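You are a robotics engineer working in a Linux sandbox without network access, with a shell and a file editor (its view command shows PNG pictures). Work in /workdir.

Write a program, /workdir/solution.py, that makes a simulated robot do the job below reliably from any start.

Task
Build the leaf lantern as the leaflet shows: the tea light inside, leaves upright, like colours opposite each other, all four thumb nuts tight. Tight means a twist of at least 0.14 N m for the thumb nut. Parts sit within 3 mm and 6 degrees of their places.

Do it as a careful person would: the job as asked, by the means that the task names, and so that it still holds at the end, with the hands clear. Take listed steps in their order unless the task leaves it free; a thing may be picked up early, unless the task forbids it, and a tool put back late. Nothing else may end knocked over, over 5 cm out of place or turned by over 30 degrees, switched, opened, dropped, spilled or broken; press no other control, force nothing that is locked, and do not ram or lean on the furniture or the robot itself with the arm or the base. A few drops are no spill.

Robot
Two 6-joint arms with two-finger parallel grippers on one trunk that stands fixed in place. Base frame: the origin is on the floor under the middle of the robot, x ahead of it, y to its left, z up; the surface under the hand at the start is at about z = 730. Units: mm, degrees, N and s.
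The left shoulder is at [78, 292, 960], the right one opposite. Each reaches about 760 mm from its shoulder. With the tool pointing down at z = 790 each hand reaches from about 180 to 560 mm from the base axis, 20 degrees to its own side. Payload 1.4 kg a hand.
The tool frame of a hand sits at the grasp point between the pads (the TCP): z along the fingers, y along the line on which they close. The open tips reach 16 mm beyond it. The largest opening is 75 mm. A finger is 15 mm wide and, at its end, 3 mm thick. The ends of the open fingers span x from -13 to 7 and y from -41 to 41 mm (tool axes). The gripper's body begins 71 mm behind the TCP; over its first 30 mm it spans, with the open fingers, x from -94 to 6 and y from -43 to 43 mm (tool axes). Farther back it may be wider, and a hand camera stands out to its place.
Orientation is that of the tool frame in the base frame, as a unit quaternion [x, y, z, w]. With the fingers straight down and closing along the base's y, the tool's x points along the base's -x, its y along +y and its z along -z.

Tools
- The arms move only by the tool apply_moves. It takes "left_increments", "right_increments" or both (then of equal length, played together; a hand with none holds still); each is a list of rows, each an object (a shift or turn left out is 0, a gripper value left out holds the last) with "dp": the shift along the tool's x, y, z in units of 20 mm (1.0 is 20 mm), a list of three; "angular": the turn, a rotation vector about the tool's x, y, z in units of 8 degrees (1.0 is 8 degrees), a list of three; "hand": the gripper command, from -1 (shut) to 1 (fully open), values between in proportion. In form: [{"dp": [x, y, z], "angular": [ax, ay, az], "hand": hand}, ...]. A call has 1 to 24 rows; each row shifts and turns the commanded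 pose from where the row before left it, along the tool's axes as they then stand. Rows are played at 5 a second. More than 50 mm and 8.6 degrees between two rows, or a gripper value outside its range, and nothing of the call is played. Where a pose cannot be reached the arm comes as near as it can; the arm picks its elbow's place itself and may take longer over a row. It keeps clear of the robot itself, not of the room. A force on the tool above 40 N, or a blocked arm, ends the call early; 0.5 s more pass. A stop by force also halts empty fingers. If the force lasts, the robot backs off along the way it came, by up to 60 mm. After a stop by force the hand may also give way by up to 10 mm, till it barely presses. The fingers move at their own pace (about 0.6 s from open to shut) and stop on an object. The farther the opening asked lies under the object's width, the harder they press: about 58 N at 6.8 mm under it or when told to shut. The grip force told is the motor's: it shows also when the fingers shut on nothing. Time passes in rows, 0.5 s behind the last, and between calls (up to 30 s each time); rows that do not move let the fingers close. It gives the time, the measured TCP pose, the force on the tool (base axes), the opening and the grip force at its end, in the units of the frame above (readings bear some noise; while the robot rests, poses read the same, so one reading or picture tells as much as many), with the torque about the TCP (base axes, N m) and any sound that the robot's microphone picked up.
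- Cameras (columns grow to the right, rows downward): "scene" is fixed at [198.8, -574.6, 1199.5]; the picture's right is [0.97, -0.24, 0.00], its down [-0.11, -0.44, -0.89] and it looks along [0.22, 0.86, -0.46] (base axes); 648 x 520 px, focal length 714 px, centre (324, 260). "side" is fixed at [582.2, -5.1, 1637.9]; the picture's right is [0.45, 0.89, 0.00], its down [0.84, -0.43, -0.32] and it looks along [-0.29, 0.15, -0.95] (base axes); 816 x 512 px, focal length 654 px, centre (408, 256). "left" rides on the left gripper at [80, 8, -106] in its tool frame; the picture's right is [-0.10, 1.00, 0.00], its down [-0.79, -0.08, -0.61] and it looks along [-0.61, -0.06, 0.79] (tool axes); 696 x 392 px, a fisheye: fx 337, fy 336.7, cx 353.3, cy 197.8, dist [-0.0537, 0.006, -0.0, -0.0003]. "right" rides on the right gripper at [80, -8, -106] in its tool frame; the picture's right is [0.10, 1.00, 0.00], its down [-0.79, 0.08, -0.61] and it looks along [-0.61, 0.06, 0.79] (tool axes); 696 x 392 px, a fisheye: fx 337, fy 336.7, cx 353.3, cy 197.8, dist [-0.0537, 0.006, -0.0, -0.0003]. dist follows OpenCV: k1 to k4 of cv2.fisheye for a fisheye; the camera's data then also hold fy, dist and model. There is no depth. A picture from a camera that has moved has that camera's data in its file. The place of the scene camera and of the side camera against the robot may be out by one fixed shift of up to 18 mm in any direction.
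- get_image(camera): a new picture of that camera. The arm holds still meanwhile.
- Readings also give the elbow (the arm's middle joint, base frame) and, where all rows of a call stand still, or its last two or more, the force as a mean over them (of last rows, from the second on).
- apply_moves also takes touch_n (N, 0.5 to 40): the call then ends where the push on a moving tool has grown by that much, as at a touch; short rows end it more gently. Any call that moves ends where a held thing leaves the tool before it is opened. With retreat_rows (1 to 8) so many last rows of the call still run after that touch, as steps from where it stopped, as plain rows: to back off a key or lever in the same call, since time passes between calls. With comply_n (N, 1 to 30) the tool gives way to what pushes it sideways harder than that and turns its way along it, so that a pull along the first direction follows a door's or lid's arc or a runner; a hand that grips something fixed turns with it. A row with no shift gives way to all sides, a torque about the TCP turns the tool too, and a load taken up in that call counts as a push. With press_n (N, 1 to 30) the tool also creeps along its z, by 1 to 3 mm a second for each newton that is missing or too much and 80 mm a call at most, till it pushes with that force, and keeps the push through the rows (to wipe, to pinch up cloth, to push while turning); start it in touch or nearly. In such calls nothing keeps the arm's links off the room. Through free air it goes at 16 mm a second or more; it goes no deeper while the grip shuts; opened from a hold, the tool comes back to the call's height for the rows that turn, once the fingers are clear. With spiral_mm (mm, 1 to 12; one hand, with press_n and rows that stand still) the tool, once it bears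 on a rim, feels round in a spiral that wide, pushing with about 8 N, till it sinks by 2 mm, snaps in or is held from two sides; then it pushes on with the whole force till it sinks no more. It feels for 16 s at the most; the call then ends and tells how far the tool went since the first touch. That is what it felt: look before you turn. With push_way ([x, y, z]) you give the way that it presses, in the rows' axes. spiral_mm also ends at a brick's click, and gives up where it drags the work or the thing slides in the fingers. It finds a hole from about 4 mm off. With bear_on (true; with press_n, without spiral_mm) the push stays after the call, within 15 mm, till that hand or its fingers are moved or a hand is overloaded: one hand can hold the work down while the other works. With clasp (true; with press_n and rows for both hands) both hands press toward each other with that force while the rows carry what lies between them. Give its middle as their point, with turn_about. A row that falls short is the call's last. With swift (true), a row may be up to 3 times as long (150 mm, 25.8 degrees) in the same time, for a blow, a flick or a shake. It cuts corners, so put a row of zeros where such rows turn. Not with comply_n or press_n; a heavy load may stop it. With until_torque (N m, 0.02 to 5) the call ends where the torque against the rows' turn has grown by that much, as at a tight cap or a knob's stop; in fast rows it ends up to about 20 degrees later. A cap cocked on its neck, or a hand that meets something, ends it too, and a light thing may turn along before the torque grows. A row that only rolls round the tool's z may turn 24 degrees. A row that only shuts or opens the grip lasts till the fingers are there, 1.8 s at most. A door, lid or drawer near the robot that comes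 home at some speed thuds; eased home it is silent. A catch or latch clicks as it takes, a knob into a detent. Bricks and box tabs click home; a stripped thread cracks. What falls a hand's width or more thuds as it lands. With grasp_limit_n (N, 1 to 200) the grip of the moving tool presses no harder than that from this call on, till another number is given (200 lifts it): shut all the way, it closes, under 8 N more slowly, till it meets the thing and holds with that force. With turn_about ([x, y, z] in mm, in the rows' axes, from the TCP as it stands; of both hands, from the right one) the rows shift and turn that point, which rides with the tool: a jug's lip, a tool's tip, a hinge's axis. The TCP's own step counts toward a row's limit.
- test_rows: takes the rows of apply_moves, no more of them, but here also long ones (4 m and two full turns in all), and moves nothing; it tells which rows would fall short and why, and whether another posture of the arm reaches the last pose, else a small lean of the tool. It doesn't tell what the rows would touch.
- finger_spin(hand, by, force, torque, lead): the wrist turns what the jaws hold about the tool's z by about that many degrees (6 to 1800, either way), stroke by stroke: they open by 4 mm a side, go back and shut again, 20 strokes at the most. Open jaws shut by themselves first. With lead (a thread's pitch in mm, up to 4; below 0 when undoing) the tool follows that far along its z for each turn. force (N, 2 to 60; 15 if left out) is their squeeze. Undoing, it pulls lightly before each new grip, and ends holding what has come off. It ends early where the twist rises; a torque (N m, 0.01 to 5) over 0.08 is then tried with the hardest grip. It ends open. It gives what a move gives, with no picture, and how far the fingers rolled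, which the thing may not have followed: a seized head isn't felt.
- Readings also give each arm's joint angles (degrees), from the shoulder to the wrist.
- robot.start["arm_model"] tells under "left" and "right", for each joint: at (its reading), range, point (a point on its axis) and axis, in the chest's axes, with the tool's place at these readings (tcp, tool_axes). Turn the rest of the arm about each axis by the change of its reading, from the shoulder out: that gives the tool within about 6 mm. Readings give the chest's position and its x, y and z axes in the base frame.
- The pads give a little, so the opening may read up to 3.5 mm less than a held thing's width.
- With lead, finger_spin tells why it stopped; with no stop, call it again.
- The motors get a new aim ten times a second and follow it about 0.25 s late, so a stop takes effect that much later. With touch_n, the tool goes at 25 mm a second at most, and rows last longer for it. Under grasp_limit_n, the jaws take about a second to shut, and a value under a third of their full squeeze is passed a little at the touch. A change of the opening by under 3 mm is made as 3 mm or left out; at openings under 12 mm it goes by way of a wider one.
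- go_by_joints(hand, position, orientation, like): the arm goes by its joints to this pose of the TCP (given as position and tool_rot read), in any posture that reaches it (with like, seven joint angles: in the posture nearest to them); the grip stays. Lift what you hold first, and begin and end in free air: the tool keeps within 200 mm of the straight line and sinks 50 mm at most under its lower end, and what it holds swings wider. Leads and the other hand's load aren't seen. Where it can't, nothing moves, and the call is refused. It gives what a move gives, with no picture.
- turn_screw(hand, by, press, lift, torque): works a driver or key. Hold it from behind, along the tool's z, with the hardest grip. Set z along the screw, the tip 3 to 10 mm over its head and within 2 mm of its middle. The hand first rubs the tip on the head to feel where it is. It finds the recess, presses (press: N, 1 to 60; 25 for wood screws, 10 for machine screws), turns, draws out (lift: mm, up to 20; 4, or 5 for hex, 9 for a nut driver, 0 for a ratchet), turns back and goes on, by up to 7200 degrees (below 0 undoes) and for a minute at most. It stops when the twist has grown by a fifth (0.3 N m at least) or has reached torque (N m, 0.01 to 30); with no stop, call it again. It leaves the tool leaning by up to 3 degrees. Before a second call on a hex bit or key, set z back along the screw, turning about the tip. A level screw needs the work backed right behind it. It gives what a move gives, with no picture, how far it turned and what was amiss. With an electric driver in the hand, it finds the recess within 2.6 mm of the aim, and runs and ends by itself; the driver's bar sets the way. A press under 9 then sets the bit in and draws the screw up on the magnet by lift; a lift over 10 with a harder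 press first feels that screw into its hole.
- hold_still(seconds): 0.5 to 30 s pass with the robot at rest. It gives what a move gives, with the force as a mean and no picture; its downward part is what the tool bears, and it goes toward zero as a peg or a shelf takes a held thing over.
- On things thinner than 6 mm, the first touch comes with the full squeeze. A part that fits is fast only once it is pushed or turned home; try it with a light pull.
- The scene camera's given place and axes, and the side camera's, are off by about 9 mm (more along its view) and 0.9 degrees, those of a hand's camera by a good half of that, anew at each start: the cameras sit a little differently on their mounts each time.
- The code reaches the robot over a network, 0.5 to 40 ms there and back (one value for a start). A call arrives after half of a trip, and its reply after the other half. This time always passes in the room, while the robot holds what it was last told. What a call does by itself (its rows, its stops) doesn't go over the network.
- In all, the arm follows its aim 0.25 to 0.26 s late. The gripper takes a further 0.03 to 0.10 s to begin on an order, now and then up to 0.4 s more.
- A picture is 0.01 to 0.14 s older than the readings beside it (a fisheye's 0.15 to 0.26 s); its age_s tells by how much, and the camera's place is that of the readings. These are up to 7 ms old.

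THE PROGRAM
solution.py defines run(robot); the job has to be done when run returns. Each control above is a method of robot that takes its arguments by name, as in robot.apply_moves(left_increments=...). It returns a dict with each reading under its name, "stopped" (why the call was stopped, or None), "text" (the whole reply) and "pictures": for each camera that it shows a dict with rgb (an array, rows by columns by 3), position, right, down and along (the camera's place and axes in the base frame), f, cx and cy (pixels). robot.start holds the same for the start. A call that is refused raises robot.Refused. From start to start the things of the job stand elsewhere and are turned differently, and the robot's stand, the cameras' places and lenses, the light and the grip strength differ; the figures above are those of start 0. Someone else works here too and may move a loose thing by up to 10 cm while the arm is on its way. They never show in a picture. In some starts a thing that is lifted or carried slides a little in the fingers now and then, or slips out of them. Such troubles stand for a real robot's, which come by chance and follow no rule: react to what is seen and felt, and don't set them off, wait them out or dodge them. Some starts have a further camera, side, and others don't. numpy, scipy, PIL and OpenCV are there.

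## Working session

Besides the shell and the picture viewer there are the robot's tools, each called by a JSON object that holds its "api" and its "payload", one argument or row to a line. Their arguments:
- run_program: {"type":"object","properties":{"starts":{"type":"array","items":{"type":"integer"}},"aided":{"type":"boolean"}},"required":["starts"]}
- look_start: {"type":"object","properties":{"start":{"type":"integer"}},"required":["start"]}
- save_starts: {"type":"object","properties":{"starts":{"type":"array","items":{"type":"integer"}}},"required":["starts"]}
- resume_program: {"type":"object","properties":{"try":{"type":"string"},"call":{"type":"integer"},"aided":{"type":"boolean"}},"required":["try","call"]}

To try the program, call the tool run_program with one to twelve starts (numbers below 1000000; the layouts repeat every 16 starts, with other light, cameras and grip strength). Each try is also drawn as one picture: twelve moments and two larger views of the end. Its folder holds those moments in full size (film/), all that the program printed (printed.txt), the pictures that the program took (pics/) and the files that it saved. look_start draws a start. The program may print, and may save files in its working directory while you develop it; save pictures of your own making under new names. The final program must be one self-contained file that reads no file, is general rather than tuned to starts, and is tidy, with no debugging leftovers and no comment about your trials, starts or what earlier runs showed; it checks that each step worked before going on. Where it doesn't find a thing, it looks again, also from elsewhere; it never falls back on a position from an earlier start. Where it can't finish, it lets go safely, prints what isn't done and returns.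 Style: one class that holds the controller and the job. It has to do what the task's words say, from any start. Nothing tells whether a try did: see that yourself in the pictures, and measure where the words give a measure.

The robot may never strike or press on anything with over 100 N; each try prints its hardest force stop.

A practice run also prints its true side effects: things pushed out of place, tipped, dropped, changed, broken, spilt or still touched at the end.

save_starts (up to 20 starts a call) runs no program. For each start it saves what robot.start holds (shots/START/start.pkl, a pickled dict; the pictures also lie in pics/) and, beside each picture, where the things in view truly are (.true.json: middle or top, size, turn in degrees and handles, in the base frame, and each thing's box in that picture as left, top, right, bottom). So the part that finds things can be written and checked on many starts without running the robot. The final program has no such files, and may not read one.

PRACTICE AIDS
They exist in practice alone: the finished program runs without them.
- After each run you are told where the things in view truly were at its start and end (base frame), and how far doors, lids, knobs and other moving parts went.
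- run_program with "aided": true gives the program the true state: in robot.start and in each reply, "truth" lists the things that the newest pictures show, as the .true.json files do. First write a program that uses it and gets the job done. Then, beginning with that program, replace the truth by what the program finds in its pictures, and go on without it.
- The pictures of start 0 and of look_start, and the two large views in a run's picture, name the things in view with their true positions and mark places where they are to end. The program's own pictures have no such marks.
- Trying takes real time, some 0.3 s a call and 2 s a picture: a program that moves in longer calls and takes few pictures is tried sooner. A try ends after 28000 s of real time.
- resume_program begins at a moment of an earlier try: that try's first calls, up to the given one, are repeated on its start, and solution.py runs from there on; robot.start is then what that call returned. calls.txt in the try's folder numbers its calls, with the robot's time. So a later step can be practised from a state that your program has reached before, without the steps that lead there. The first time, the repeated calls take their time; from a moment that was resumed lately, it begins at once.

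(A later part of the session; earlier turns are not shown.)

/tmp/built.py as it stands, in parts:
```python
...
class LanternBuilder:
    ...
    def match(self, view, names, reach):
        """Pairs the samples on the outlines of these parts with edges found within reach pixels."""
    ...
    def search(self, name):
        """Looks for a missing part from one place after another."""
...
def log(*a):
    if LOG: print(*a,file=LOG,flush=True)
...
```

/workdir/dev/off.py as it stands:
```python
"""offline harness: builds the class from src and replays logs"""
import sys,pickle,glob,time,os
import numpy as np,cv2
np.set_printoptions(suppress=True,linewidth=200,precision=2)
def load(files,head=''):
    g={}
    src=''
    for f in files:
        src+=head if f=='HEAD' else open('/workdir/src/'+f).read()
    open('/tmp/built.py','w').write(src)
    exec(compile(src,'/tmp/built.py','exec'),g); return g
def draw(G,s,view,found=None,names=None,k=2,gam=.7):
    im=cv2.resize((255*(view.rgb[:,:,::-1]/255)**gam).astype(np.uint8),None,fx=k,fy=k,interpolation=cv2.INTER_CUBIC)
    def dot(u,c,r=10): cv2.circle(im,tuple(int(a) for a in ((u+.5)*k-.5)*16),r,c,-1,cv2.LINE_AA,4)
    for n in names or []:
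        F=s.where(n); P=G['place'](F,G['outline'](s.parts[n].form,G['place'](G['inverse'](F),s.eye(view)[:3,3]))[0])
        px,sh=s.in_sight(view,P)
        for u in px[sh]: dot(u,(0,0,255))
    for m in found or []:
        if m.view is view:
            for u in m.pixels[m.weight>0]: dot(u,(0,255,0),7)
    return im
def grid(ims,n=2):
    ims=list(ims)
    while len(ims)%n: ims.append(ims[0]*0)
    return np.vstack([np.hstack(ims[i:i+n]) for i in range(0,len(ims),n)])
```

```bash
cd /workdir; cat src/i_nuts.py src/j_job.py src/z_run.py; cat dev/devmix.py dev/x8.py dev/mk.sh
```

```text
    # ------------------------------------------------------------------------ turning the nuts

    def rod_axis(self, name, height=None):
        """A frame on the rod that bears the nut, square with the base, at the nut's foot or at that height."""
        x, y, z = self.parts[name].local[:3, 3]
        return self.where("base") @ pose([50 * np.sign(x), 50 * np.sign(y), height or max(z, NUT_DOWN + 1.5)])

    def on_nut(self, plan, yaw):
        return self.rod_axis(plan.name) @ upright([0, 0, 0], yaw) @ plan.grip

    def round_rod(self, plan, first, last, step):
        """Aims that take the hand round the nut from the first yaw to the last."""
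        return [self.reading_for(plan.hand, self.on_nut(plan, yaw)) for yaw in np.linspace(first, last, int(abs(last - first) / step) + 2)]

    def stroke(self, plan, first, last, press=2):
        """Turns the gripped nut, with the command press mm too low. Returns the twist beyond what is read while it runs free."""
        part, twists = self.parts[plan.name], self.twists[plan.name]
        self.run_rows(plan.hand, [shifted(aim, -press * Z) for aim in self.round_rod(plan, first, last, 12)], rest=2, swing=12.4, swift=True)
        self.turned[plan.name] += (first - last) / 360
        part.local = pose([*part.local[:2, 3], max(part.local[2, 3] - PITCH * (first - last) / 360, NUT_DOWN)], part.local[:3, :3])
        twists.append(self.reply[plan.hand + "_torque"][2])
        return twists[-1] - np.median(twists)

    def take_nut(self, plan, look):
        """Closes the fingers on a nut that is on its rod."""
        if look:
            self.watch(plan.hand, plan.name, (8, 4, 2))
            if length(twist_between(self.on_nut(plan, plan.first), self.where(plan.hand))[:3]) > 6:
                self.correct(plan.hand, self.on_nut(plan, plan.first), pace=12)
                self.watch(plan.hand, plan.name)
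        self.steer(plan.hand, self.on_nut(plan, plan.first), 1.4)
        self.set_opening(plan.hand, 0, grasp_limit_n=FULL_SQUEEZE)
        if abs(self.width(plan.hand) - self.parts[plan.name].kind.width) > 3:
            self.bar(plan.hand, self.on_nut(plan, plan.first), "has missed the thumb nut")

    def leave_nut(self, plan, yaw):
        """Takes the push and the twist off the nut, and opens the fingers."""
        self.go(plan.hand, self.on_nut(plan, yaw + 2), rest=0)
        self.set_opening(plan.hand, self.arms[plan.hand].release)

    def start_nut(self, hand, name, seat):
        """Gives the nut that has just been set on its rod a first turn, and leaves it there."""
        part, yaw = self.parts[name], yaw_of(seat.frame)
        plan = SimpleNamespace(name=name, hand=hand, grip=inverse(part.local))
        part.parent, part.local, part.slack, self.arms[hand].load = "base", seat.frame, ON_ROD, None
        self.twists[name], self.turned[name] = [], 0.0
        self.stroke(plan, yaw, yaw - seat.sweep, 3)
        self.leave_nut(plan, yaw - seat.sweep)
        self.watch(hand, name)
        self.back_off(hand)

    def pin_down(self, hand, pin):
        """Presses the closed fingertips on the roof, so that the lantern does not turn with a nut."""
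        spot, self.arms[hand].release = inverse(self.where("base")) @ pin, 0
        self.watch(hand, "roof", (8, 4, 2))
        self.steer(hand, self.where("base") @ spot, 2.5)
        self.run_rows(hand, [shifted(self.arms[hand].aim, -9 * Z)], pace=4)
        for _ in range(3):
            if self.reply[hand + "_force"][2] < 9:
                self.run_rows(hand, [shifted(self.arms[hand].aim, -3 * Z)])

    def wind_up(self, plan, press):
        """Turns on in small steps, feeling after each. Returns the yaw that is reached, and whether the nut is tight."""
        yaw, felt = plan.first, [0.0, 0.0, 0.0]
        while yaw > plan.last:
            step = min(11.25 if felt[-1] < 0.08 else 4.5, yaw - plan.last)
            felt.append(self.stroke(plan, yaw, yaw - step, press))
            yaw -= step
            if felt[-1] > TIGHT and felt[-2] > 0.6 * TIGHT or min(felt[-3:]) > 0.8 * TIGHT:
                return yaw, True
        return yaw, False

    def tighten(self, name):
        """Runs a nut down its rod, stroke by stroke, until it is tight."""
        plan = self.plan_strokes(name)
        hand, helper, pinned, felt = plan.hand, OTHER[plan.hand], plan.pin is not None, 0.0
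        self.arms[hand].release, self.arms[helper].watching = 34, False
        above = shifted(self.on_nut(plan, plan.first), 25 * Z)
        self.travel(hand, above, 34)
        if pinned:
            self.travel(helper, shifted(plan.pin, 20 * Z), 0, clearance=4)
            self.travel(hand, above, 34, clearance=4)
            self.pin_down(helper, plan.pin)
        else:
            self.park(helper)
        for count in range(int(9 * 360 / (plan.first - plan.last))):
            self.take_nut(plan, count % 3 == 0 or not pinned)
            if self.turned[name] + (plan.first - plan.last) / 360 < FREE_TURNS and felt < 0.15:
                yaw, done, felt = plan.last, False, self.stroke(plan, plan.first, plan.last)
            else:
                (yaw, done), felt = self.wind_up(plan, 2 if pinned else 11), 0.0
            self.leave_nut(plan, yaw)
            if done:
                for arm in (hand, helper):
                    self.back_off(arm)
                self.watch(hand, name)
                return
            self.run_rows(hand, self.round_rod(plan, yaw, plan.first, 14), swing=15, swift=True)
        raise self.Trouble("the thumb nut does not come tight")

    # ------------------------------------------------------------------------ the job

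    def attempt(self, step, *arguments):
        """Does a step; after any trouble, frees the hands from the work and begins the step anew."""
        for tries in range(1, TRIES + 1):
            try:
                if tries > 1:
                    self.recover()
                return step(*arguments)
            except self.Trouble:
                if tries == TRIES:
                    raise

    def recover(self):
        for hand, arm in self.arms.items():
            if not arm.load and self.width(hand) < arm.release - 3:
                self.set_opening(hand, arm.release)
            if arm.load != "base":
                self.back_off(hand)
                arm.aim = self.reading(hand)

    def waiting(self, names):
        """Those of the parts that are not yet built in."""
        return [name for name in names if name not in self.family("base")]

    def install(self, names, seat):
        """Builds one of these parts in at the seat, unless one is there. Returns its name."""
        for name in names:
            if name in self.family("base") and length(self.offset(name, seat)[:2]) < 10:
                return name
        hand, name = self.fetch(self.waiting(names), seat)
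        seat = self.insert(hand, name, seat)
        if name in NUTS:
            self.start_nut(hand, name, seat)
        else:
            self.let_go(hand, name, seat)
        return name

    def fasten(self, seat):
        self.tighten(self.install(NUTS, seat))

    def clear_site(self):
        """Moves what lies in the way of the base, or would be too close beside the lantern to be taken."""
        for name in list(self.missing):
            self.search(name)
        moving = length(self.site - self.where("base")).max() > 15
        for name in [arm.load for arm in self.arms.values() if arm.load]:
            self.set_aside(name)
        for name in self.loose():
            if moving and self.in_lane([name], self.site) or self.ease(name, self.where(name), self.surroundings(name, self.site)) > 14:
                self.set_aside(name)

    def bring_to(self, site, move, within):
        """Moves the base in that way until it is within so many mm and degrees of the site."""
        for _ in range(5):
            if self.parts["base"].parent or np.abs(twist_between(site, self.where("base"))).max() > within:
                move(site)

    def build(self):
        """The steps of the leaflet. Yields the name of each before it is done."""
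        yield "the tea light"
        self.survey()
        self.site = self.choose_site()
        if "light" in self.parts and self.plan("light", LIGHT_SEAT, 15).hand:
            self.attempt(self.install, ["light"], LIGHT_SEAT)
        self.attempt(self.clear_site)
        self.attempt(self.bring_to, self.site, self.drag_base, 11)
        self.attempt(self.install, ["light"], LIGHT_SEAT)
        yield "the posts"
        for place_for_post in POST_SEATS:
            self.attempt(self.install, POSTS, place_for_post)
        yield "the panes"
        first = self.attempt(self.install, PANES, PANE_SEATS[0])
        alike = [name for name in PANES if (name in self.red) == (first in self.red)]
        for place_for_pane in PANE_SEATS[1:3]:
            self.attempt(self.install, [name for name in PANES if name not in alike], place_for_pane)
        self.attempt(self.install, alike, PANE_SEATS[3])
        yield "the roof"
        self.attempt(self.install, ["roof"], ROOF_PLACE)
        yield "the thumb nuts"
        for place_for_nut in 2 * NUT_SEATS:
            self.attempt(self.fasten, place_for_nut)
        yield "the dome"
        self.parts["base"].kind = KINDS["lantern"]
        self.attempt(self.bring_to, pose(MAT), self.carry_lantern, 2)
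        self.attempt(self.install, ["dome"], DOME_SEAT)

    def stand_down(self):
        """Puts down what the hands hold, and takes them clear of the work."""
        for hand, arm in self.arms.items():
            if arm.load == "base":
                self.let_go(hand, "base", seat(pose(), parent=None))
            elif arm.load:
                self.set_aside(arm.load)
        for hand in HANDS:
            self.park(hand)

    def work(self):
        begun = []
        try:
            for step in self.build():
                begun.append(step)
            print("The lantern is built.")
        except (self.Trouble, self.robot.Refused) as trouble:
            print(f"The lantern is not finished: {begun[-1]} and all after that are not done, because {trouble}.")
        with suppress(self.Trouble, self.robot.Refused):
            if "base" in self.parts:
                self.attempt(self.stand_down)


def run(robot):
    LanternBuilder(robot).work()


# ======== dev only
import pickle, time
np.set_printoptions(suppress=True,linewidth=220,precision=2)
LOG=open('log.txt','a') if __name__!='off' else None
def log(*a):
    if LOG: print(*a,file=LOG,flush=True)
class Spy:
    def __init__(s,robot): s._r=robot; s.n=0; s.start=robot.start; s.Refused=robot.Refused; s.truth=robot.start.get('truth')
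    def __getattr__(s,k):
        f=getattr(s._r,k)
        def g(**kw):
            r=f(**kw); s.n+=1
            if r.get('truth'): s.truth=r['truth']
            if k!='get_image':
                h='left' if ('left_increments' in kw or kw.get('hand')=='left') else 'right'
                o={a:b for a,b in kw.items() if 'increments' not in a}
                log(f'  #{s.n}',k,h,len(kw.get(h+'_increments',[])),o,'t',r.get('clock'),'w',r.get(h+'_grip_width'),'F',r.get(h+'_force'),'T',r.get(h+'_torque'),(r.get('stopped') or '')[:260],{a:b for a,b in r.items() if a not in s.start and 'mean' not in a and 'allow' not in a and a!='truth' and 'stopped' not in a } or '')
            return r
        return g
class Dev(LanternBuilder):
    def state(s):
        def pk(parts): return {n:dict({k:v for k,v in vars(p).items() if k not in('form','kind')},kind=next((k for k in KINDS if KINDS[k] is p.kind),None)) for n,p in parts.items()}
        return dict(parts=pk(s.parts),missing=pk(s.missing),arms=s.arms,reply={k:v for k,v in s.reply.items() if k not in('pictures','text','truth')},
                    rest={k:v for k,v in vars(s).items() if k not in('parts','arms','reply','robot','missing')})
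    def restore(s,st):
        forms=dict(boar=board_shape,room=room_shape,plat=platform_shape)
        s.arms=st['arms']; s.reply=st['reply']; vars(s).update(st['rest'])
        def un(parts):
            out={}
            for n,p in parts.items():
                if n=='z': continue
                k=KINDS.get(p.get('kind') or n.rstrip('0123'))
                out[n]=SimpleNamespace(**dict(p,kind=k),form=gripper_shape(s.arms[n].opening) if n in HANDS else k.form if k else forms[n[:4]]())
            return out
        s.parts=un(st['parts']); s.missing=un(st.get('missing',{}))
    def keep(s,tag,**kw):
        with open('states.pkl','ab') as f: pickle.dump(dict(tag=tag,n=s.robot.n,state=s.state(),**kw),f)
    def run_rows(s,hand,aims,*a,**k):
        A=s.arms[hand]; b=(A.aim,s.reading(hand))
        try: return super().run_rows(hand,aims,*a,**k)
        finally:
            with open('moves.pkl','ab') as f: pickle.dump((s.robot.n,hand,*b,A.aim,s.reading(hand),s.reply[hand+'_force'],s.reply[hand+'_joint angles']),f)
    def snap(s,hand):
        v=super().snap(hand); v.n=s.robot.n; return v
    def study(s,views,names,reaches=(6,3,2),slack=None):
        if LOG: s.keep('study',views=[(v.hand,v.n,{k:x for k,x in v.lens.items() if k!='rgb'},getattr(v,'eye',None),None if v.hand else np.packbits(v.inside)) for v in views],names=names,reaches=reaches,slack=slack)
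        b={n:s.parts[n].local for n in s.parts}
        f=super().study(views,names,reaches,slack)
        log('   look',[(v.hand,v.n) for v in views],'board %.2f'%s.parts['board'].support,*[f'{v.hand} {twist_between(b[v.hand],s.parts[v.hand].local)}' for v in views if v.hand],
            *['| %s %.2f/%d %s'%(n,s.parts[n].support,s.parts[n].marks,twist_between(b[n],s.parts[n].local)) for n in names if s.parts[n].marks>5])
        return f
    def resume(s,run,n):
        f=open(f'/workdir/runs/{run}/states.pkl','rb')
        while True:
            d=pickle.load(f)
            if d['tag']=='mark' and d['n']==n: break
        s.restore(d['state']); s.robot.n=n
        s.note(s.robot.start)
    def mark(s,t=''):
        s.keep('mark'); log('== MARK',s.robot.n,t,'t=%.0f'%s.reply['clock']); print(t,s.robot.n,end='; ')
    def attempt(s,step,*a):
        def g(*a):
            try: return step(*a)
            except s.Trouble as e: log('!! TROUBLE',s.robot.n,e); print('[!%d %s]'%(s.robot.n,str(e)[:70]),end=' '); raise
        r=super().attempt(g,*a); s.mark(r if isinstance(r,str) else getattr(step,'__name__','')[:5]); return r
    def stroke(s,plan,*a):
        r=super().stroke(plan,*a); log('   stroke',plan.name,tuple(map(float,a)),'felt [%.2f]'%r,'left %.2f/%.2f'%(s.parts[plan.name].local[2,3]-NUT_DOWN,s.turned[plan.name])); return r
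    def survey(s):
        super().survey(); log('missing',list(s.missing),'red',s.red,*[f'{n} {brief(s.where(n))};' for n in s.parts]); s.mark('survey')

def brief(a):
    if isinstance(a,np.ndarray) and a.shape==(4,4): return f'<{a[:3,3]} z{a[:3,2]} yaw {yaw_of(a):.0f}>'
    if isinstance(a,SimpleNamespace) and hasattr(a,'cost'): return '{'+' '.join(f'{k}={brief(v)}' for k,v in vars(a).items())+'}'
    if isinstance(a,(list,tuple)): return '['+' '.join(brief(x) for x in a[:6])+']'
    if isinstance(a,SimpleNamespace) and hasattr(a,'entry'): return 'seat'+brief(a.frame)
    if callable(a) or isinstance(a,SimpleNamespace): return '.'
    if isinstance(a,float): return '%.2f'%a
    return str(a)[:80]
def trace(name,pre=True,post=False):
    f=getattr(LanternBuilder,name,None)
    if f is None: return
    def g(s,*a,**k):
        if pre: log('>>',name,*map(brief,a),*[f'{x}={brief(y)}' for x,y in k.items()])
        t=time.time(); r=f(s,*a,**k)
        if post: log('<<',name,*([] if pre else [x for x in a if isinstance(x,str)]),brief(r),'%.1fs'%(time.time()-t))
        return r
    g.__name__=name; setattr(Dev,name,g)
for n in 'pick insert let_go line_up lose install search drag_base carry_lantern pin_down set_aside fetch tighten start_nut recover clear_site travel back_off bar'.split(): trace(n)
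for n in 'plan offset lookout locate choose_site plan_aside plan_strokes regain follow_board'.split(): trace(n,False,True)
def guarded(fn):
    def run(robot):
        s=Dev(Spy(robot)); t=time.time()
        try: fn(s)
        except Exception as e:
            import traceback; log(traceback.format_exc()); print('EXC',s.robot.n,repr(e)[:200])
        print('%.0f s real, %.0f cpu'%(time.time()-t,time.process_time()))
    return run

def resumed(run_,n,until=None):
    """continues the job from a mark"""
    @guarded
    def run(s):
        s.resume(run_,n); vars(s).setdefault('turned',{})
        Dev.survey=lambda s:None
        if s.robot.n>0 and any(k in s.family('base') for k in POSTS):
            Dev.clear_site=lambda s:None; Dev.drag_base=lambda s,site:None; Dev.choose_site=lambda s:s.site
        if length(s.site-pose(MAT)).max()>1e-6: Dev.choose_site=lambda s:s.site
        for step in s.build():
            if step==until: break
    return run

@guarded
def run(s):
    s.work()
#!/bin/sh
# usage: mk.sh [dev experiment file]   (no argument: clean build)
cd /workdir
if [ -n "$1" ]; then cat $(ls src/[a-y]*.py | sort) dev/devmix.py "$@" > solution.py; else cat $(ls src/*.py | sort) > solution.py; fi
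python -m py_compile solution.py
```

```bash
cd /workdir; cat dev/lg.sh dev/l2.sh dev/nl.sh; sh dev/lg.sh 025_start17 1436 1470 230 | cut -c1-330 | grep -v "^<< plan" | head -70
```

```text
#!/bin/sh
# lg.sh RUN FROM TO : compact log between call numbers
awk -v a=$2 -v b=$3 '/^  #/{n=substr($1,2)+0} n>=a&&n<=b' /workdir/runs/$1/log.txt | sed -E 's/apply_moves //; s/ \{\} / /; s/\[ +/[/g; s/ +/ /g; s/-?0\. /0 /g; s/-?0\.\]/0]/g; s/ T \[[^]]*\]//' | cut -c1-${4:-230}
#!/bin/sh
# l2.sh RUN FROM TO NAME : log with only that part and the base
sh /workdir/dev/lg.sh $1 $2 $3 1500 | grep -v -E '^<< plan |line_up' | python -c "
import sys,re
for l in sys.stdin:
    l=l.rstrip()
    if ' look ' in l:
        p=l.split('| '); m=re.findall(r\"'(\w)\w*', (\d+)\",p[0]); l=' L'+','.join(a+b for a,b in m)+' '+re.search(r'board \S+',p[0]).group(0)[6:]+' '+' '.join(q.strip() for q in p[1:] if q.split()[0] in '$4'.split(','))
    l=re.sub(r' t \S+','',l); l=re.sub(r\"\{'stops so far[^}]*\}\",'',l)
    print(l[:${5:-170}])
"
#!/bin/sh
# compact nut log: nl.sh RUN FROM TO
sh /workdir/dev/lg.sh $1 $2 $3 1500 | python -c "
import sys,re
out=[];last=''
for l in sys.stdin:
    if l.startswith(' #'): last=l
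    elif ' stroke ' in l:
        m=re.search(r'\((.*)\) felt \[(.*)\] left (\S+)',l); a=[float(x) for x in re.findall(r'-?\d+\.?\d*',m.group(1).replace('float64',''))]
        F=eval(re.search(r'F (\[[^]]*\])',last).group(1))
        out.append('%s%.0f:%s(%.0f,%.0f)'%('\n'+last.split()[0]+' L'+m.group(3)+' w'+re.search(r' w (\S+)',last).group(1)+' ' if new else '',a[0]-a[1],m.group(2).split()[-1].replace('0.','.'),(F[0]**2+F[1]**2)**.5,F[2])); new=False
    elif ' look ' in l:
        new=True; m=re.search(r'\| base (\S+) \[([^]]*)\]',l)
        if m:
            v=[float(x) for x in m.group(2).split()]
            if max(abs(v[0]),abs(v[1]),abs(v[5]))>1 or float(m.group(1).split('/')[0])<.6: out.append('[base %s %.0f %.0f %.0fdeg]'%(m.group(1),v[0],v[1],v[5]))
    elif re.search('MARK|TROUB|plan_stroke|regain.*True',l): out.append('\n'+l.strip()[:110]); new=True
print(*out)
"
 #1437 right 15 t 1608.3 w 0.0 F [-0.4, 0.4, -1.2] 
 #1438 left 9 t 1610.7 w 74.5 F [1.4, -0.7, 0.5] 
>> pick right nut3 <[0 -4.5 21.08] z[0 0.64 -0.77] yaw -90>
>> travel right <[-40.85 -147.88 66.08] z[0.32 0.56 -0.77] yaw -120> 35
 #1439 right 15 t 1614.3 w 35.1 F [0.2, 0.0, 0.9] 
 look [('right', 1440)] board 0.93 right [-0.02 0.38 -0.23 -0.04 0.06 0.01] | nut3 0.99/67 [-0.57 0.9 0 0 0 0 ] | base 1.00/78 [-0.16 0.92 0.08 0.18 -0.17 0.39] | post0 0.75/69 [-0.04 0.14 0.11 0.06 -0.01 -0.1 ] | post2 0.90/42 [-
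 #1441 right 2 t 1615.4 w 35.1 F [0.2, -0.5, 0.9] 
 look [('right', 1442), ('left', 1443)] board 0.94 right [0.2 0.06 -0.3 -0.01 0.08 -0.03] left [-1.08 0.27 -0.8 -0.06 -0.22 0.08] | nut3 0.90/65 [-0.14 -0.18 0 0 0 0 ] | base 0.90/153 [0.25 -1.24 0.15 0.03 0.04 -0.38] | post0 0.68
 #1444 right 3 t 1616.7 w 35.1 F [0.5, 0.5, 0.4] 
 look [('right', 1445), ('left', 1446)] board 0.95 right [-0.11 0.47 -0.21 -0.04 0.06 -0.06] left [-0.04 0.01 -0.33 0.01 -0.01 0.01] | nut3 0.87/63 [0.31 0.09 0 0 0 0 ] | base 0.96/137 [0.29 -0.21 0 -0.04 0.03 0.02] | post0 0.74/4
 #1447 right 1 {'grasp_limit_n': 200} t 1617.9 w 19.4 F [0.9, -0.6, -0.2] 
 look [('right', 1448), ('left', 1449)] board 0.95 right [0.15 -0.15 -0.22 0.03 0.03 -0.01] left [0.06 -0.01 -0.27 0.01 0 0.02] | nut3 0.83/46 [-0.87 1.12 0 0 0 0 ] | base 0.94/129 [-0.22 -0.05 0.14 -0.03 -0.02 -0.06] | post0 0.76
 #1450 right 5 t 1619.7 w 19.4 F [0.2, 0.0, -1.6] 
 look [('right', 1451), ('left', 1452)] board 0.99 right [0.3 0.58 -0.32 -0.11 0.06 0.05] left [0.08 0.04 -0.19 0.01 0 0.01] | nut3 0.85/47 [-0.11 0.16 -0.1 -0.42 -0.15 0.07] | base 0.87/163 [0.02 0.2 0.13 0.06 -0.09 0.07] | post0
>> insert right nut3 seat<[-50 -50 122.6] z[0 0 1.] yaw 0>
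>> travel right <[-107.1 -54.03 172.89] z[0.27 0.58 -0.77] yaw -115>
 #1453 right 8 t 1622.4 w 19.4 F [-1.6, -0.5, -1.0] 
 look [('right', 1454), ('left', 1455)] board 0.91 right [0.28 -0.14 -0.6 0.05 -0.01 0.05] left [-0.04 0.15 -0.1 0.02 0 -0.02] | nut3 0.67/74 [0.07 0.1 0.03 0.14 -0.17 0.07] | base 0.89/98 [0.32 -0.07 -0.19 -0.12 0.06 0.11] | post
>> line_up right nut3 seat<[-50 -50 122.6] z[0 0 1.] yaw 0> [0 0 6.4] 0.70
 #1456 right 2 t 1623.6 w 19.4 F [0.0, -0.1, 0.4] 
 #1457 right 2 t 1624.6 w 19.4 F [-1.2, 0.7, -0.4] 
 look [('right', 1458), ('left', 1459)] board 0.95 right [0.55 -0.37 -0.73 0.06 0.02 0.13] left [0.02 0.14 -0.02 0.01 -0.01 -0.01] | nut3 0.77/72 [0.01 0.18 -0.07 0 -0.01 0 ] | base 1.00/104 [0.02 0.07 -0.15 0.07 0.02 0 ] | post0 
<< offset nut3 [-0.05 -0.49 6.09 -0.03 0.11 -0.14] 0.0s
 #1460 right 4 t 1626.2 w 19.4 F [-1.8, -2.0, 5.7] 
 look [('right', 1461), ('left', 1462)] board 0.97 right [-0.37 -0.28 -0.78 0.07 -0.12 -0.03] left [0.04 0.17 0.02 0.01 0 0 ] | nut3 0.73/74 [0.08 -0.04 0 -0.09 -0.09 0.03] | base 0.90/102 [-0.16 0.07 -0.11 0.25 -0.54 -0.02] | pos
<< offset nut3 [2.66 2.27 1.45 -0.03 0.46 -0.12] 0.0s
<< offset nut3 [2.66 2.27 1.45 -0.03 0.46 -0.12] 0.0s
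<< offset nut3 [2.66 2.27 1.45 -0.03 0.46 -0.12] 0.0s
<< offset nut3 [2.66 2.27 1.45 -0.03 0.46 -0.12] 0.0s
<< offset nut3 [2.66 2.27 1.45 -0.03 0.46 -0.12] 0.0s
<< offset nut3 [2.66 2.27 1.45 -0.03 0.46 -0.12] 0.0s
<< offset nut3 [2.66 2.27 1.45 -0.03 0.46 -0.12] 0.0s
<< offset nut3 [2.66 2.27 1.45 -0.03 0.46 -0.12] 0.0s
>> start_nut right nut3 seat<[-50 -50 122.6] z[0 0 1.] yaw 0>
 #1463 right 9 {'swift': True} t 1628.8 w 19.4 F [-0.8, -1.6, 3.6] 
 stroke nut3 (0.0, -60.0, 3.0) felt [0.00] left 5.73/0.17
 #1464 right 1 t 1629.5 w 19.4 F [1.1, 0.6, 1.0] 
 #1465 right 1 t 1630.4 w 32.2 F [0.4, 2.3, -0.8] 
 look [('right', 1466), ('left', 1467)] board 0.92 right [0.34 -0.11 -0.56 0 0 -0.02] left [-0.05 0.13 0.03 0 -0.02 0.01] | nut3 0.29/78 [0 -0.01 -0.39 0 0 0 ] | base 0.96/137 [0.73 0.2 -0.08 -0.16 0.47 -0.04] | post0 1.00/30 [-0.
>> back_off right
 #1468 right 3 t 1631.8 w 32.2 F [-0.1, -0.2, -0.5] 
>> tighten nut3
>> travel right <[-105.31 -51.98 169.85] z[0.21 0.45 -0.87] yaw -115> 34
 #1469 right 11 t 1636.0 w 32.2 F [-1.2, 0.1, -0.4] 
>> travel left <[4.77 19.45 157.3 ] z[-0.27 -0.58 -0.77] yaw 65> 0 clearance=4
>> travel right <[-160.34 -391.3 232.28] z[-0.01 -0.01 -1. ] yaw -179> clearance=-inf
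 #1470 right 15 t 1639.7 w 32.2 F [-1.2, 0.3, 0.0] 
```

```bash
cd /workdir; cat dev/rp.py; ls runs | tail -12; ls runs/025_start17 | head -20
```

```text
"""replay looks: rp.py RUN OUT n[,zoom[,name]] ..."""
from off import *
import types
def build():
    src=''.join(open(f).read() for f in sorted(glob.glob('/workdir/src/[a-y]*.py')))+open('/workdir/dev/devmix.py').read()
    open('/tmp/built.py','w').write(src); g={'__name__':'off'}; exec(compile(src,'/tmp/built.py','exec'),g); return g
G=build(); globals().update({k:v for k,v in G.items() if k[0]!='_' and k not in('log',)})
def rundir(run): return f'/workdir/runs/{run}' if os.path.isdir(f'/workdir/runs/{run}') else sorted(glob.glob(f'/workdir/runs/{run}*'))[-1]
def entries(run):
    f=open(rundir(run)+'/states.pkl','rb')
    while True:
        try: yield pickle.load(f)
        except (EOFError,pickle.UnpicklingError): return
def picfile(run,n):
    R=rundir(run); calls=[int(l.split()[0]) for l in open(R+'/calls.txt') if 'get_image' in l]
    pics=sorted([f for f in glob.glob(R+'/pics/*.png') if not os.path.basename(f).startswith('000_')],key=lambda f:int(os.path.basename(f).split('_')[0]))
    return dict(zip(calls[::-1],pics[::-1]))[n]
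def revive(run,d):
    s=Dev.__new__(Dev); s.restore(d['state']); views=[]
    for h,n,lens,*x in d.get('views',[]):
        v=s.develop(h,dict(lens,rgb=cv2.imread(picfile(run,n))[:,:,::-1])); v.n=n; views.append(v)
        if not h: v.eye=x[0]; v.inside=np.unpackbits(x[1])[:v.inside.size].reshape(v.inside.shape)>0
    return s,views
def crop(s,v,found,names,k,centre=None,size=(700,440),gam=.6):
    im=draw(G,s,v,found,names,k,gam)
    if centre is None: return im
    u=(project(v.lens,place(inverse(s.eye(v)),centre))+.5)*k
    return cv2.getRectSubPix(im,size,(float(u[0]),float(u[1])))
if __name__=='__main__':
    run=sys.argv[1]; ims=[]; E={}
    for d in entries(run):
        for v in d.get('views',[]):
            if v[0]: E[v[1]]=d
    for a in sys.argv[3:]:
        a=a.split(','); n=min(k for k in E if k>=int(a[0])); d=E[n]; s,views=revive(run,d)
        f=s.study(views,d['names'],d['reaches'],d['slack']); v=[v for v in views if v.n==n][0]
        k=float(a[1]) if len(a)>1 else 1
        c=place(s.where(a[2]),[0,0,float(a[3]) if len(a)>3 else 10]) if len(a)>2 else None
        im=crop(s,v,f if k>1.5 else None,[] if len(a)>4 else ['board']+d['names'],k,c)
        if c is None: im=cv2.resize(im,(700,440)) if k==1 else im
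        cv2.putText(im,str(n),(5,25),0,.8,(0,0,255),2); ims.append(im)
    cv2.imwrite(sys.argv[2],grid(ims,2 if ims[0].shape[1]<800 else 1))
021_start12
021_start14
021_start17
021_start19
021_start21
021_start32
021_start38
021_start4
022_start12
023_start17
024_start17
025_start17
calls.txt
film
film.png
log.txt
moves.pkl
pics
printed.txt
solution.py
states.pkl
```

```bash
cd /workdir/dev; python rp.py 025_start17 ../v/a.png 1458,4,nut3,0 1459,5,nut3,0 1461,4,nut3,0 1462,5,nut3,0
```

```text
(no output)
```

View /workdir/v/a.png

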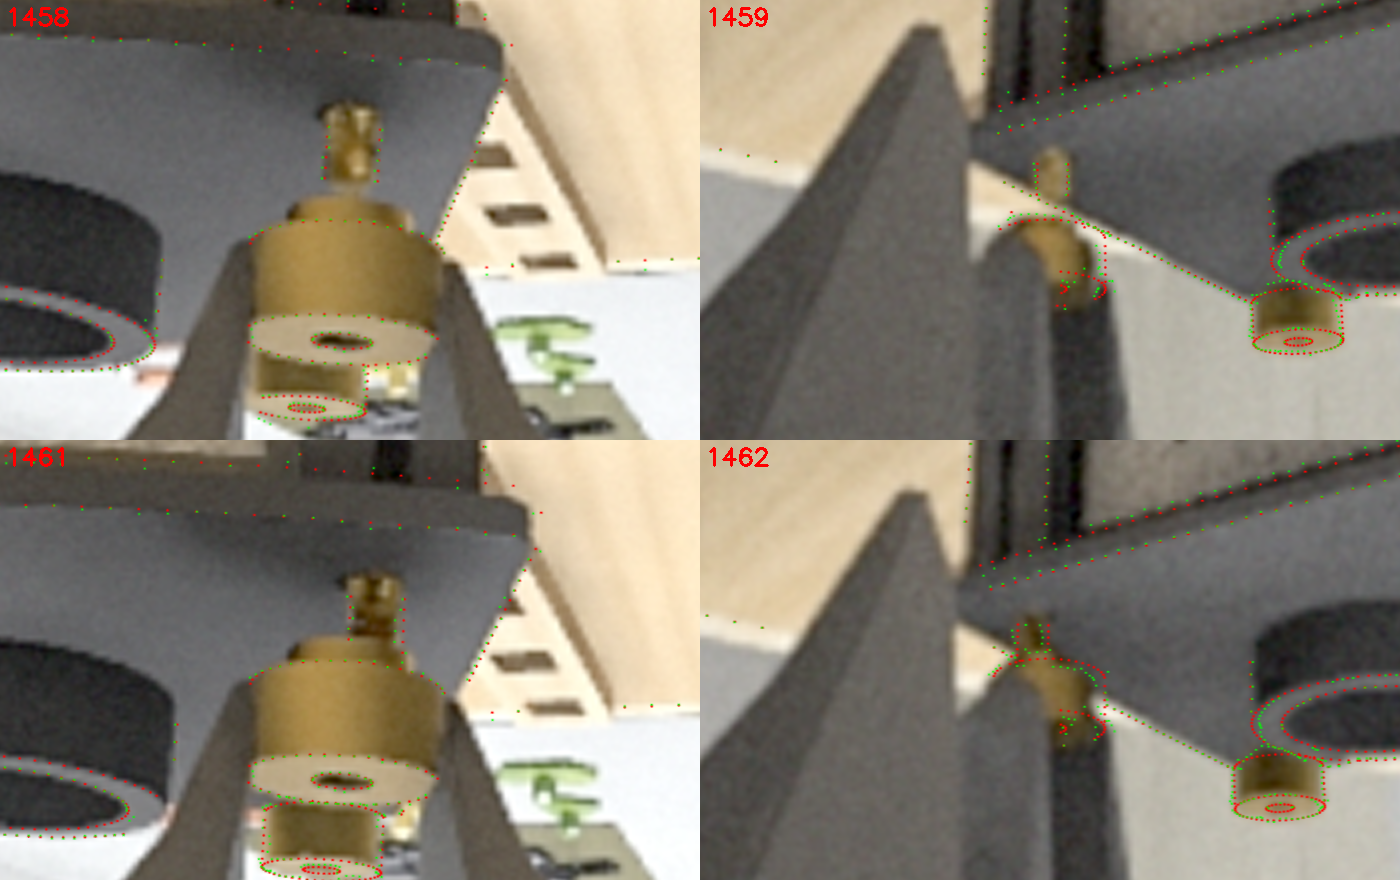

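```bash
cd /workdir; cat > dev/ins.py <<'E'
import sys,re,glob
for f in sorted(sum([glob.glob(f'/workdir/runs/{a}*/log.txt') for a in sys.argv[2:]],[])):
    cur=None;F='';outs=[]
    for l in open(f):
        if l.startswith('  #'): m=re.search(r'F (\[[^]]*\])',l); F=m.group(1) if m else ''
        if l.startswith('>> insert'):
            cur=l.split()[3]; seq=[]; n=0
        elif cur and l.startswith('>> line_up'): n+=1
        elif cur and l.startswith('<< offset'):
            v=[float(x) for x in re.search(r'\[(.*)\]',l).group(1).split()]
            s='(%.1f %.1f %.1f F%.0f)'%(*v[:3],eval(F)[2])
            if not seq or seq[-1]!=s: seq.append(s)
        elif cur and (l.startswith('>> let_go') or l.startswith('>> start_nut') or 'TROUBLE' in l):
            if re.match(sys.argv[1],cur): print(f.split('/')[3],cur,n,*seq[-4:])
            cur=None
E
python dev/ins.py nut 02 01 | tail -32
```

```text
021_start17 nut3 1 (-0.0 -0.1 6.7 F-0) (0.2 0.1 -0.4 F3)
021_start19 nut2 1 (0.5 0.3 2.7 F0) (0.5 0.5 0.3 F9)
021_start19 nut2 1 (0.5 0.6 6.6 F-0) (-0.1 0.2 -0.9 F-1)
021_start19 nut3 1 (-0.2 0.6 5.7 F-1) (-0.1 0.1 -0.9 F1)
021_start19 nut1 1 (0.3 -1.1 3.8 F0) (0.3 -1.0 1.2 F5)
021_start19 nut1 1 (0.2 0.0 6.7 F-0) (-0.1 -0.1 -0.9 F-0)
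021_start19 nut0 1 (-0.7 0.0 6.6 F-0) (-0.7 -0.1 -0.2 F3)
021_start21 nut0 1 (0.3 0.3 5.0 F0) (0.6 -0.6 -1.3 F4)
021_start21 nut1 1 (0.1 -1.4 2.8 F0) (-0.2 -0.4 -0.1 F4)
021_start21 nut2 1 (-1.1 -0.1 2.8 F-0) (-0.3 -1.1 -0.4 F0)
021_start32 nut0 1 (-0.1 -0.1 4.2 F-0) (-0.7 -0.2 0.2 F5)
021_start32 nut0 1 (-0.1 0.3 6.6 F-1) (-0.2 -0.1 -0.3 F1)
021_start32 nut3 1 (-0.1 -0.1 6.7 F-0) (-0.2 0.1 -0.8 F4)
021_start32 nut2 1 (-0.2 0.4 5.9 F-0) (0.2 0.0 -0.8 F0)
021_start32 nut1 1
021_start32 nut1 2 (0.0 0.2 7.7 F6) (-1.0 -0.1 7.0 F17)
021_start32 nut1 1
021_start32 nut1 1
021_start32 nut1 1
021_start32 nut1 1
021_start32 nut1 1
021_start32 nut1 1 (-0.1 0.8 2.5 F0) (-0.2 0.8 0.2 F8)
021_start32 nut1 2 (-0.4 1.0 7.5 F7) (-0.4 1.1 7.5 F16)
021_start32 nut1 1 (0.3 0.9 2.5 F1) (0.6 1.5 -0.2 F12)
021_start4 nut3 1 (0.5 -0.3 5.8 F-0) (0.1 -0.2 -0.9 F0)
021_start4 nut0 1 (-0.0 -0.0 5.7 F0) (0.3 -0.4 -0.7 F2)
021_start4 nut2 1 (0.6 0.6 6.4 F0) (0.0 0.3 -0.4 F2)
024_start17 nut0 1 (0.1 -0.3 5.2 F-1) (0.3 0.1 0.2 F1)
025_start17 nut0 1 (-0.2 0.5 6.4 F-1) (0.1 -0.1 -1.1 F2)
025_start17 nut2 1 (-0.5 -0.3 6.2 F-1) (-0.1 0.5 -0.4 F1)
025_start17 nut1 1 (0.1 0.2 6.2 F-1) (0.1 -0.2 -0.5 F2)
025_start17 nut3 1 (-0.1 -0.5 6.1 F-0) (2.7 2.3 1.4 F6)
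```

```bash
cd /workdir; python dev/ins.py 'post|roof|dome|light' 021 | cut -c1-130; sh dev/nl.sh 025_start17 520 780 | head -30
```

```text
021_start12 light 0
021_start12 light 1 (1.3 0.8 3.3 F2) (1.2 1.0 -0.1 F6)
021_start12 light 1 (1.1 -0.3 7.2 F-0) (1.1 -0.1 0.6 F3)
021_start14 light 1 (0.1 -0.3 6.5 F0) (0.2 0.1 0.1 F6)
021_start14 post0 1 (0.6 0.2 45.8 F1) (0.6 -0.2 16.8 F-0) (-0.3 0.3 6.4 F0) (-0.4 0.1 -0.0 F5)
021_start14 post1 1 (-0.4 -0.7 46.6 F0) (0.2 -0.0 19.1 F0) (0.1 0.2 5.3 F0) (0.5 -0.3 0.1 F4)
021_start14 post3 1 (0.3 -0.0 46.8 F1) (-0.2 -0.4 17.9 F-0) (-0.4 -0.2 6.0 F0) (-0.3 -0.3 -0.0 F7)
021_start14 post2 1 (-0.0 -0.6 44.8 F0) (0.2 -0.1 17.7 F1) (0.1 -0.6 5.5 F0) (-0.2 -0.2 0.2 F4)
021_start14 roof 1 (-0.2 0.1 19.0 F0) (-0.3 -0.2 9.9 F0) (0.3 0.7 5.4 F-0) (0.4 0.5 -1.0 F4)
021_start17 light 1 (-0.2 0.5 6.5 F-0) (0.4 -0.1 0.2 F5)
021_start17 post0 1 (0.4 -0.3 45.8 F-1) (-0.7 -0.4 18.5 F1) (-0.4 -0.4 5.6 F-0) (-0.9 0.0 -0.1 F9)
021_start17 post3 1 (-0.1 0.5 45.0 F2) (-0.4 0.2 18.1 F1) (-0.4 0.5 5.4 F1) (0.1 0.6 0.2 F4)
021_start17 post2 1 (-0.1 -0.1 43.7 F0) (-0.5 -0.1 19.4 F0) (-0.2 -0.2 5.7 F0) (-0.5 0.3 0.1 F6)
021_start17 post1 1 (-0.3 -0.6 43.8 F0) (0.2 -0.4 19.5 F0) (0.3 0.2 4.9 F-1) (-0.3 0.1 0.4 F4)
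021_start17 roof 1 (0.7 0.2 17.8 F-0) (0.2 -0.3 8.9 F-1) (0.1 -0.5 -0.9 F4)
021_start17 dome 1 (0.2 0.3 13.2 F1) (0.4 0.1 6.0 F-0) (0.7 -0.1 0.6 F5)
021_start19 light 1 (0.0 -0.0 5.3 F0) (-0.2 0.8 -0.5 F4)
021_start19 post3 1 (0.3 0.2 47.3 F1) (-0.5 0.3 18.6 F0) (0.1 0.4 5.1 F0) (-0.2 0.3 0.2 F5)
021_start19 post2 1 (0.0 -0.4 44.8 F0) (-0.4 -0.6 18.8 F1) (-0.7 -0.6 6.2 F1) (-0.3 0.2 0.2 F6)
021_start19 post1 1 (-0.4 -0.6 46.1 F-1) (0.2 0.1 17.4 F1) (-0.5 0.2 6.9 F0) (-0.6 0.3 -0.2 F6)
021_start19 post0 1 (-0.1 -0.5 45.2 F0) (0.1 0.1 17.5 F0) (0.1 0.1 6.3 F0) (0.2 -0.0 0.2 F7)
021_start19 roof 1 (0.5 0.1 17.8 F-1) (0.3 -0.1 9.5 F0) (0.6 -0.4 -1.0 F3)
021_start19 dome 1 (-0.3 -0.2 12.8 F-2) (-0.8 -0.2 6.0 F-0) (0.2 0.2 0.3 F2)
021_start21 dome 1 (0.2 -0.9 2.6 F-0) (-0.3 0.1 0.5 F7)
021_start21 light 1 (-0.3 0.6 6.7 F-0) (0.8 0.3 0.5 F3)
021_start21 post2 1 (-0.2 0.2 81.4 F-0) (-0.3 -0.3 46.7 F1) (0.2 0.3 16.1 F1) (-0.2 0.6 -1.6 F0)
021_start21 post3 1 (-0.2 -0.7 46.3 F1) (-0.5 -0.3 18.2 F0) (-0.7 0.2 6.4 F1) (-1.0 0.3 -0.1 F6)
021_start21 post1 1 (0.6 -0.5 46.6 F1) (0.4 -0.4 17.8 F0) (-0.1 -0.3 6.1 F1) (0.1 -0.3 0.0 F5)
021_start21 post0 1 (0.4 0.3 44.5 F0) (0.3 0.2 19.3 F0) (0.1 -0.1 7.3 F-0) (-0.1 -0.3 0.1 F10)
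021_start32 light 1 (-1.2 -0.8 4.0 F1) (-1.3 -0.2 -0.4 F4)
021_start32 light 1 (0.3 0.6 6.0 F-0) (0.3 0.4 -0.5 F4)
021_start32 post0 1 (0.5 0.1 47.4 F0) (-0.2 0.3 18.1 F0) (-0.1 -0.3 5.3 F-0) (-0.2 -0.3 0.2 F6)
021_start32 post3 1 (0.2 0.1 45.4 F0) (0.2 -0.1 19.0 F-1) (-0.2 0.0 5.5 F0) (-0.2 0.0 0.1 F4)
021_start32 post1 1 (-0.4 0.2 44.9 F-0) (-0.7 0.1 17.9 F0) (-0.0 -0.1 6.0 F1) (-0.0 -0.1 0.1 F6)
021_start32 post2 1 (0.3 -0.4 45.1 F-0) (-0.4 -0.2 18.1 F-1) (-0.5 0.2 5.6 F-0) (0.1 0.0 0.1 F6)
021_start32 roof 1 (-0.1 0.2 17.4 F0) (0.0 0.3 10.4 F-0) (0.1 0.5 6.5 F0) (0.4 0.4 -0.7 F3)
021_start38 light 1 (-0.5 0.1 6.7 F-0) (-0.8 0.5 0.8 F8)
021_start38 post0 1 (-0.2 0.6 44.1 F1) (-0.1 0.2 16.1 F1) (-0.3 -0.1 5.7 F-0) (0.4 -0.4 -0.1 F5)
021_start38 post3 1 (0.6 -0.4 46.7 F-1) (0.4 -0.6 18.5 F0) (-0.4 -0.1 5.3 F1) (0.1 -0.3 -0.2 F5)
021_start38 post2 1 (0.2 -0.1 46.5 F-0) (-0.3 -0.7 18.7 F1) (-1.1 0.2 4.8 F0) (-0.2 0.3 0.2 F5)
021_start38 post1 0
021_start4 light 1 (-0.4 0.5 6.0 F-1) (-0.1 -0.4 1.1 F-0)
021_start4 post0 1 (0.4 0.1 44.7 F1) (-0.1 0.5 18.1 F1) (0.0 0.2 6.0 F-0) (0.1 -0.0 0.2 F1)
021_start4 post3 1 (0.5 -0.5 44.6 F1) (0.3 -0.3 17.1 F0) (0.4 -0.1 6.5 F0) (-0.3 0.4 0.1 F5)
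021_start4 post2 1 (0.6 0.1 45.9 F1) (0.5 -0.1 18.6 F0) (-0.2 0.4 7.0 F1) (0.1 0.5 0.1 F6)
021_start4 post1 1 (-0.2 -0.2 44.3 F1) (-0.9 -0.4 18.2 F-0) (-1.2 0.1 4.6 F-0) (-0.3 -0.2 0.3 F6)
021_start4 roof 1 (0.0 -0.0 18.4 F-0) (-0.7 -0.8 7.4 F-1) (-0.2 -1.1 -0.2 F1)
[base 0.97/30 1 -1 -0deg] 
#549 L5.73/0.17 w20.6 60:.00(1,3) 
<< plan_strokes nut0 {cost=28.09 name=nut0 hand=right grip=<[-3.5 0 21.61] z[0.5 0 -0.87] yaw 180> first=120 l 
#566 L5.08/0.42 w19.4 90:.01(3,3) 90:-.01(3,1) 90:.00(1,0) 
#582 L4.50/1.17 w19.4 90:-.03(1,-0) 90:.02(2,3) 90:-.01(2,1) 
#599 L3.86/1.92 w19.4 90:.03(0,2) 90:.00(3,2) 90:.00(2,1) 
#616 L3.20/2.67 w19.4 90:.02(1,2) 90:.03(1,3) 90:.02(4,5) 
#636 L2.44/3.42 w19.4 90:.03(2,2) 90:.00(3,2) 90:-.01(3,2) 
#657 L1.71/4.17 w19.4 90:-.01(0,4) 90:.01(3,0) 90:.01(3,0) 
#676 L0.97/4.92 w19.4 90:.03(1,3) 90:.01(3,2) 90:.00(2,0) 
#695 L0.48/5.45 w19.4 11:.02(1,4) 11:.02(2,5) 11:-.01(1,2) 11:-.02(2,4) 11:.00(2,2) 11:-.01(1,2) 11:-.01(0,3) 11:-.01(1,3) 11:-.01(1,3) 11:.03(1,2) 11:.01(2,2) 11:.00(1,1) 11:.03(0,2) 11:-.02(1,3) 11:.00(2,0) 11:.00(2,1) 11:.04(1,2) 11:.00(1,2) 11:.02(3,2) 11:.02(2,2) 11:.01(1,3) 11:.04(2,0) 11:.04(2,0) 11:.04(3,1) 
#734 L0.00/6.20 w19.4 11:.05(2,3) 11:.09(0,6) 4:.01(2,4) 11:.09(1,5) 4:.08(2,4) 4:.10(2,6) 4:.13(1,5) 4:.07(2,8) 11:.05(3,5) 11:.10(1,6) 4:.12(1,4) 4:.08(3,3) 2:.10(1,3) 11:.10(0,4) 4:.14(0,3) 4:.10(2,5) 4:.13(1,4) 4:.10(1,5) 4:.13(1,3) 4:.12(1,4) 4:.09(2,5) 4:.09(1,4) 4:.12(0,4) 4:.10(0,5) 4:.43(3,4) 4:.43(3,3) 
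== MARK 770 faste t=816 [base 1.00/31 1 -1 -0deg]
```

```bash
cd /workdir/dev; cat ld.py; python ld.py 025_start17 1450 1465
```

```text
"""lead of the command about z: ld.py RUN FROM TO"""
from rp import *
import re
run,a,b=sys.argv[1],int(sys.argv[2]),int(sys.argv[3]); f=open(rundir(run)+'/moves.pkl','rb'); L={}
for l in open(rundir(run)+'/log.txt'):
    m=re.match(r'  #(\d+) .* w (\S+) F (\[[^]]*\]) T (\[[^]]*\])',l)
    if m: L[int(m.group(1))]=m.groups()[1:]
while True:
    try: n,h,a0,r0,a1,r1,F,J=pickle.load(f)
    except EOFError: break
    if a<=n<=b: print(n,h[0],'cmd %.0f got %.1f lead %.1f'%tuple(turn_of(x@inverse(y))[2] for x,y in((a1,a0),(r1,r0),(a1,r1))),(a1-r1)[:3,3].round(1),*L[n])
1450 r cmd 0 got -0.2 lead 0.3 [-0.5  0.4  0.7] 19.4 [0.2, 0.0, -1.6] [0.01, 0.01, 0.0]
1453 r cmd 5 got 5.5 lead -0.0 [-0.9 -0.6 -0.9] 19.4 [-1.6, -0.5, -1.0] [0.04, 0.01, -0.02]
1456 r cmd 0 got -0.2 lead 0.2 [-0.   1.  -0.3] 19.4 [0.0, -0.1, 0.4] [0.0, -0.01, -0.03]
1457 r cmd 0 got 0.2 lead 0.2 [0.1 0.5 0.2] 19.4 [-1.2, 0.7, -0.4] [-0.03, 0.01, 0.0]
1460 r cmd 0 got -0.0 lead 0.2 [-1.5 -1.1 -1.8] 19.4 [-1.8, -2.0, 5.7] [-0.07, 0.03, 0.01]
1463 r cmd -60 got -60.3 lead 0.4 [-6.4 -1.9 -4.1] 19.4 [-0.8, -1.6, 3.6] [-0.08, -0.02, 0.0]
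1464 r cmd 2 got 1.7 lead 0.6 [-4.9 -1.7 -1.9] 19.4 [1.1, 0.6, 1.0] [0.02, -0.02, -0.06]
1465 r cmd 0 got 0.2 lead 0.3 [-4.3 -1.5 -1.5] 32.2 [0.4, 2.3, -0.8] [-0.01, -0.03, 0.01]
```

```bash
cd /workdir; sh dev/l2.sh 021_start12 198 209 post0,post1,post2,post3 200 | grep -v "^ L" | tail -8; echo; sh dev/l2.sh 021_start38 236 246 post1 200 | tail -14; echo; sh dev/l2.sh 021_start14 72 92 nut0,nut1,nut2,nut3 220| tail -28
```

```text
>> back_off left
>> back_off right
>> install [post0 post1 post2 post3] seat<[50 -50 11.] z[0 0 1.] yaw 0>
>> fetch [post0 post1 post2 post3] seat<[50 -50 11.] z[0 0 1.] yaw 0>
>> search post3
>> travel left <[-119.51 315.41 165. ] z[0 0 -1.] yaw 180> 75
 #209 left 9 w 74.9 F [-1.8, -0.6, 0.1]
>> travel left <[-61.66 384.35 165. ] z[0 0 -1.] yaw 100> 75

 #245 left 10 w 0.0 F [-2.0, 1.4, -1.5] stopped in row 5 (left hand): the held thing left the tool; the commanded pose is now the measured one
>> lose post1 slipped out of the fingers
!! TROUBLE 245 the post slipped out of the fingers
>> recover
 #246 left 1 w 30.1 F [0.1, 0.2, -0.2]
>> back_off left
>> back_off right
>> install [post0 post1 post2 post3] seat<[-50 50 11.] z[0 0 1.] yaw 0>
<< offset post0 [99.75 -100.26 0.05 0.18 0.01 -90 ] 0.0s
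<< offset post2 [0.36 -99.8 -0.07 -0.13 0.05 -89.75] 0.0s
<< offset post3 [100.21 0.24 0.22 0.03 0.02 -0.04] 0.0s
>> fetch [post1] seat<[-50 50 11.] z[0 0 1.] yaw 0>
>> search post1
>> travel left <[-70.86 127.16 165. ] z[0 0 -1.] yaw 180> 75

>> travel right <[-59.3 -437.96 231.58] z[-0.01 0.03 -1. ] yaw 179> polite=False
 #77 right 15 w 75.0 F [-0.5, 0.7, -0.6]
>> travel left <[-49.1 9.3 66.05] z[0 -0.17 -0.98] yaw 90> 35
 #78 left 22 w 34.6 F [-1.1, 0.6, 0.9]
 Ll79 0.91 nut3 0.94/66 [0.16 -0.17 0 0 0 0 ]
 #80 left 2 w 34.6 F [0.2, 0.4, 0.4]
 Ll81 0.95 nut3 0.93/67 [-0.07 0 0 0 0 0 ]
 #82 left 3 w 34.6 F [-0.8, 1.2, 1.1]
 Ll83 0.95 nut3 0.91/67 [0.21 -0.08 0 0 0 0 ]
 #84 left 1 {'grasp_limit_n': 200} w 20.4 F [0.4, 0.4, 2.1]
 Ll85 0.99 nut3 0.87/55 [-0.44 -0.24 0 0 0 0 ]
 #86 left 5 w 20.4 F [2.2, -1.8, -0.7]
 Ll87 0.98 nut3 0.91/56 [0.12 0.04 0.06 -0.44 -0.03 0 ]
>> insert left nut3 seat<[-120.2 14.8 0 ] z[0 0 1.] yaw -0>
>> travel left <[-120.3 16.5 65.23] z[0 -0.16 -0.99] yaw 90>
 #88 left 4 w 20.4 F [0.4, -0.1, 0.0]
 Ll89 0.91 nut3 0.88/56 [0.01 0.15 0.17 0.08 0 0 ]
 #90 left 3 w 14.9 F [-0.8, -0.9, 13.4]
>> lose nut3 slipped out of the fingers
!! TROUBLE 90 the thumb nut slipped out of the fingers
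>> recover
 #91 left 1 w 31.9 F [0.2, -0.8, 0.3]
>> back_off left
 #92 left 5 w 31.9 F [1.6, -1.5, 0.1]
>> back_off right
>> clear_site
>> search nut3
>> travel left <[-194.49 15.4 165. ] z[0 0 -1.] yaw 180> 75
```

```bash
cd /workdir; grep -l -E "slipped|left the tool" runs/*/log.txt runs/*/printed.txt 2>/dev/null; grep -h -E "left the tool" runs/*/log.txt | cut -c1-420 | head
```

```text
runs/008_start14/log.txt
runs/021_start12/log.txt
runs/021_start14/log.txt
runs/021_start38/log.txt
runs/021_start12/printed.txt
runs/021_start14/printed.txt
runs/021_start38/printed.txt
  #179 apply_moves left 16 {} t 163.8 w 0.0 F [-1.9, 1.2, -0.3] T [-0.04, -0.04, -0.05] stopped in row 9 (left hand): the held thing left the tool; the commanded pose is now the measured one {'heard': 'thud'}
  #207 apply_moves left 6 {} t 256.5 w 0.0 F [-0.8, -0.6, 0.3] T [0.0, 0.02, -0.04] stopped in row 6 (left hand): the held thing left the tool; the commanded pose is now the measured one 
  #245 apply_moves left 10 {} t 297.1 w 0.0 F [-2.0, 1.4, -1.5] T [0.01, 0.01, 0.0] stopped in row 5 (left hand): the held thing left the tool; the commanded pose is now the measured one 
```

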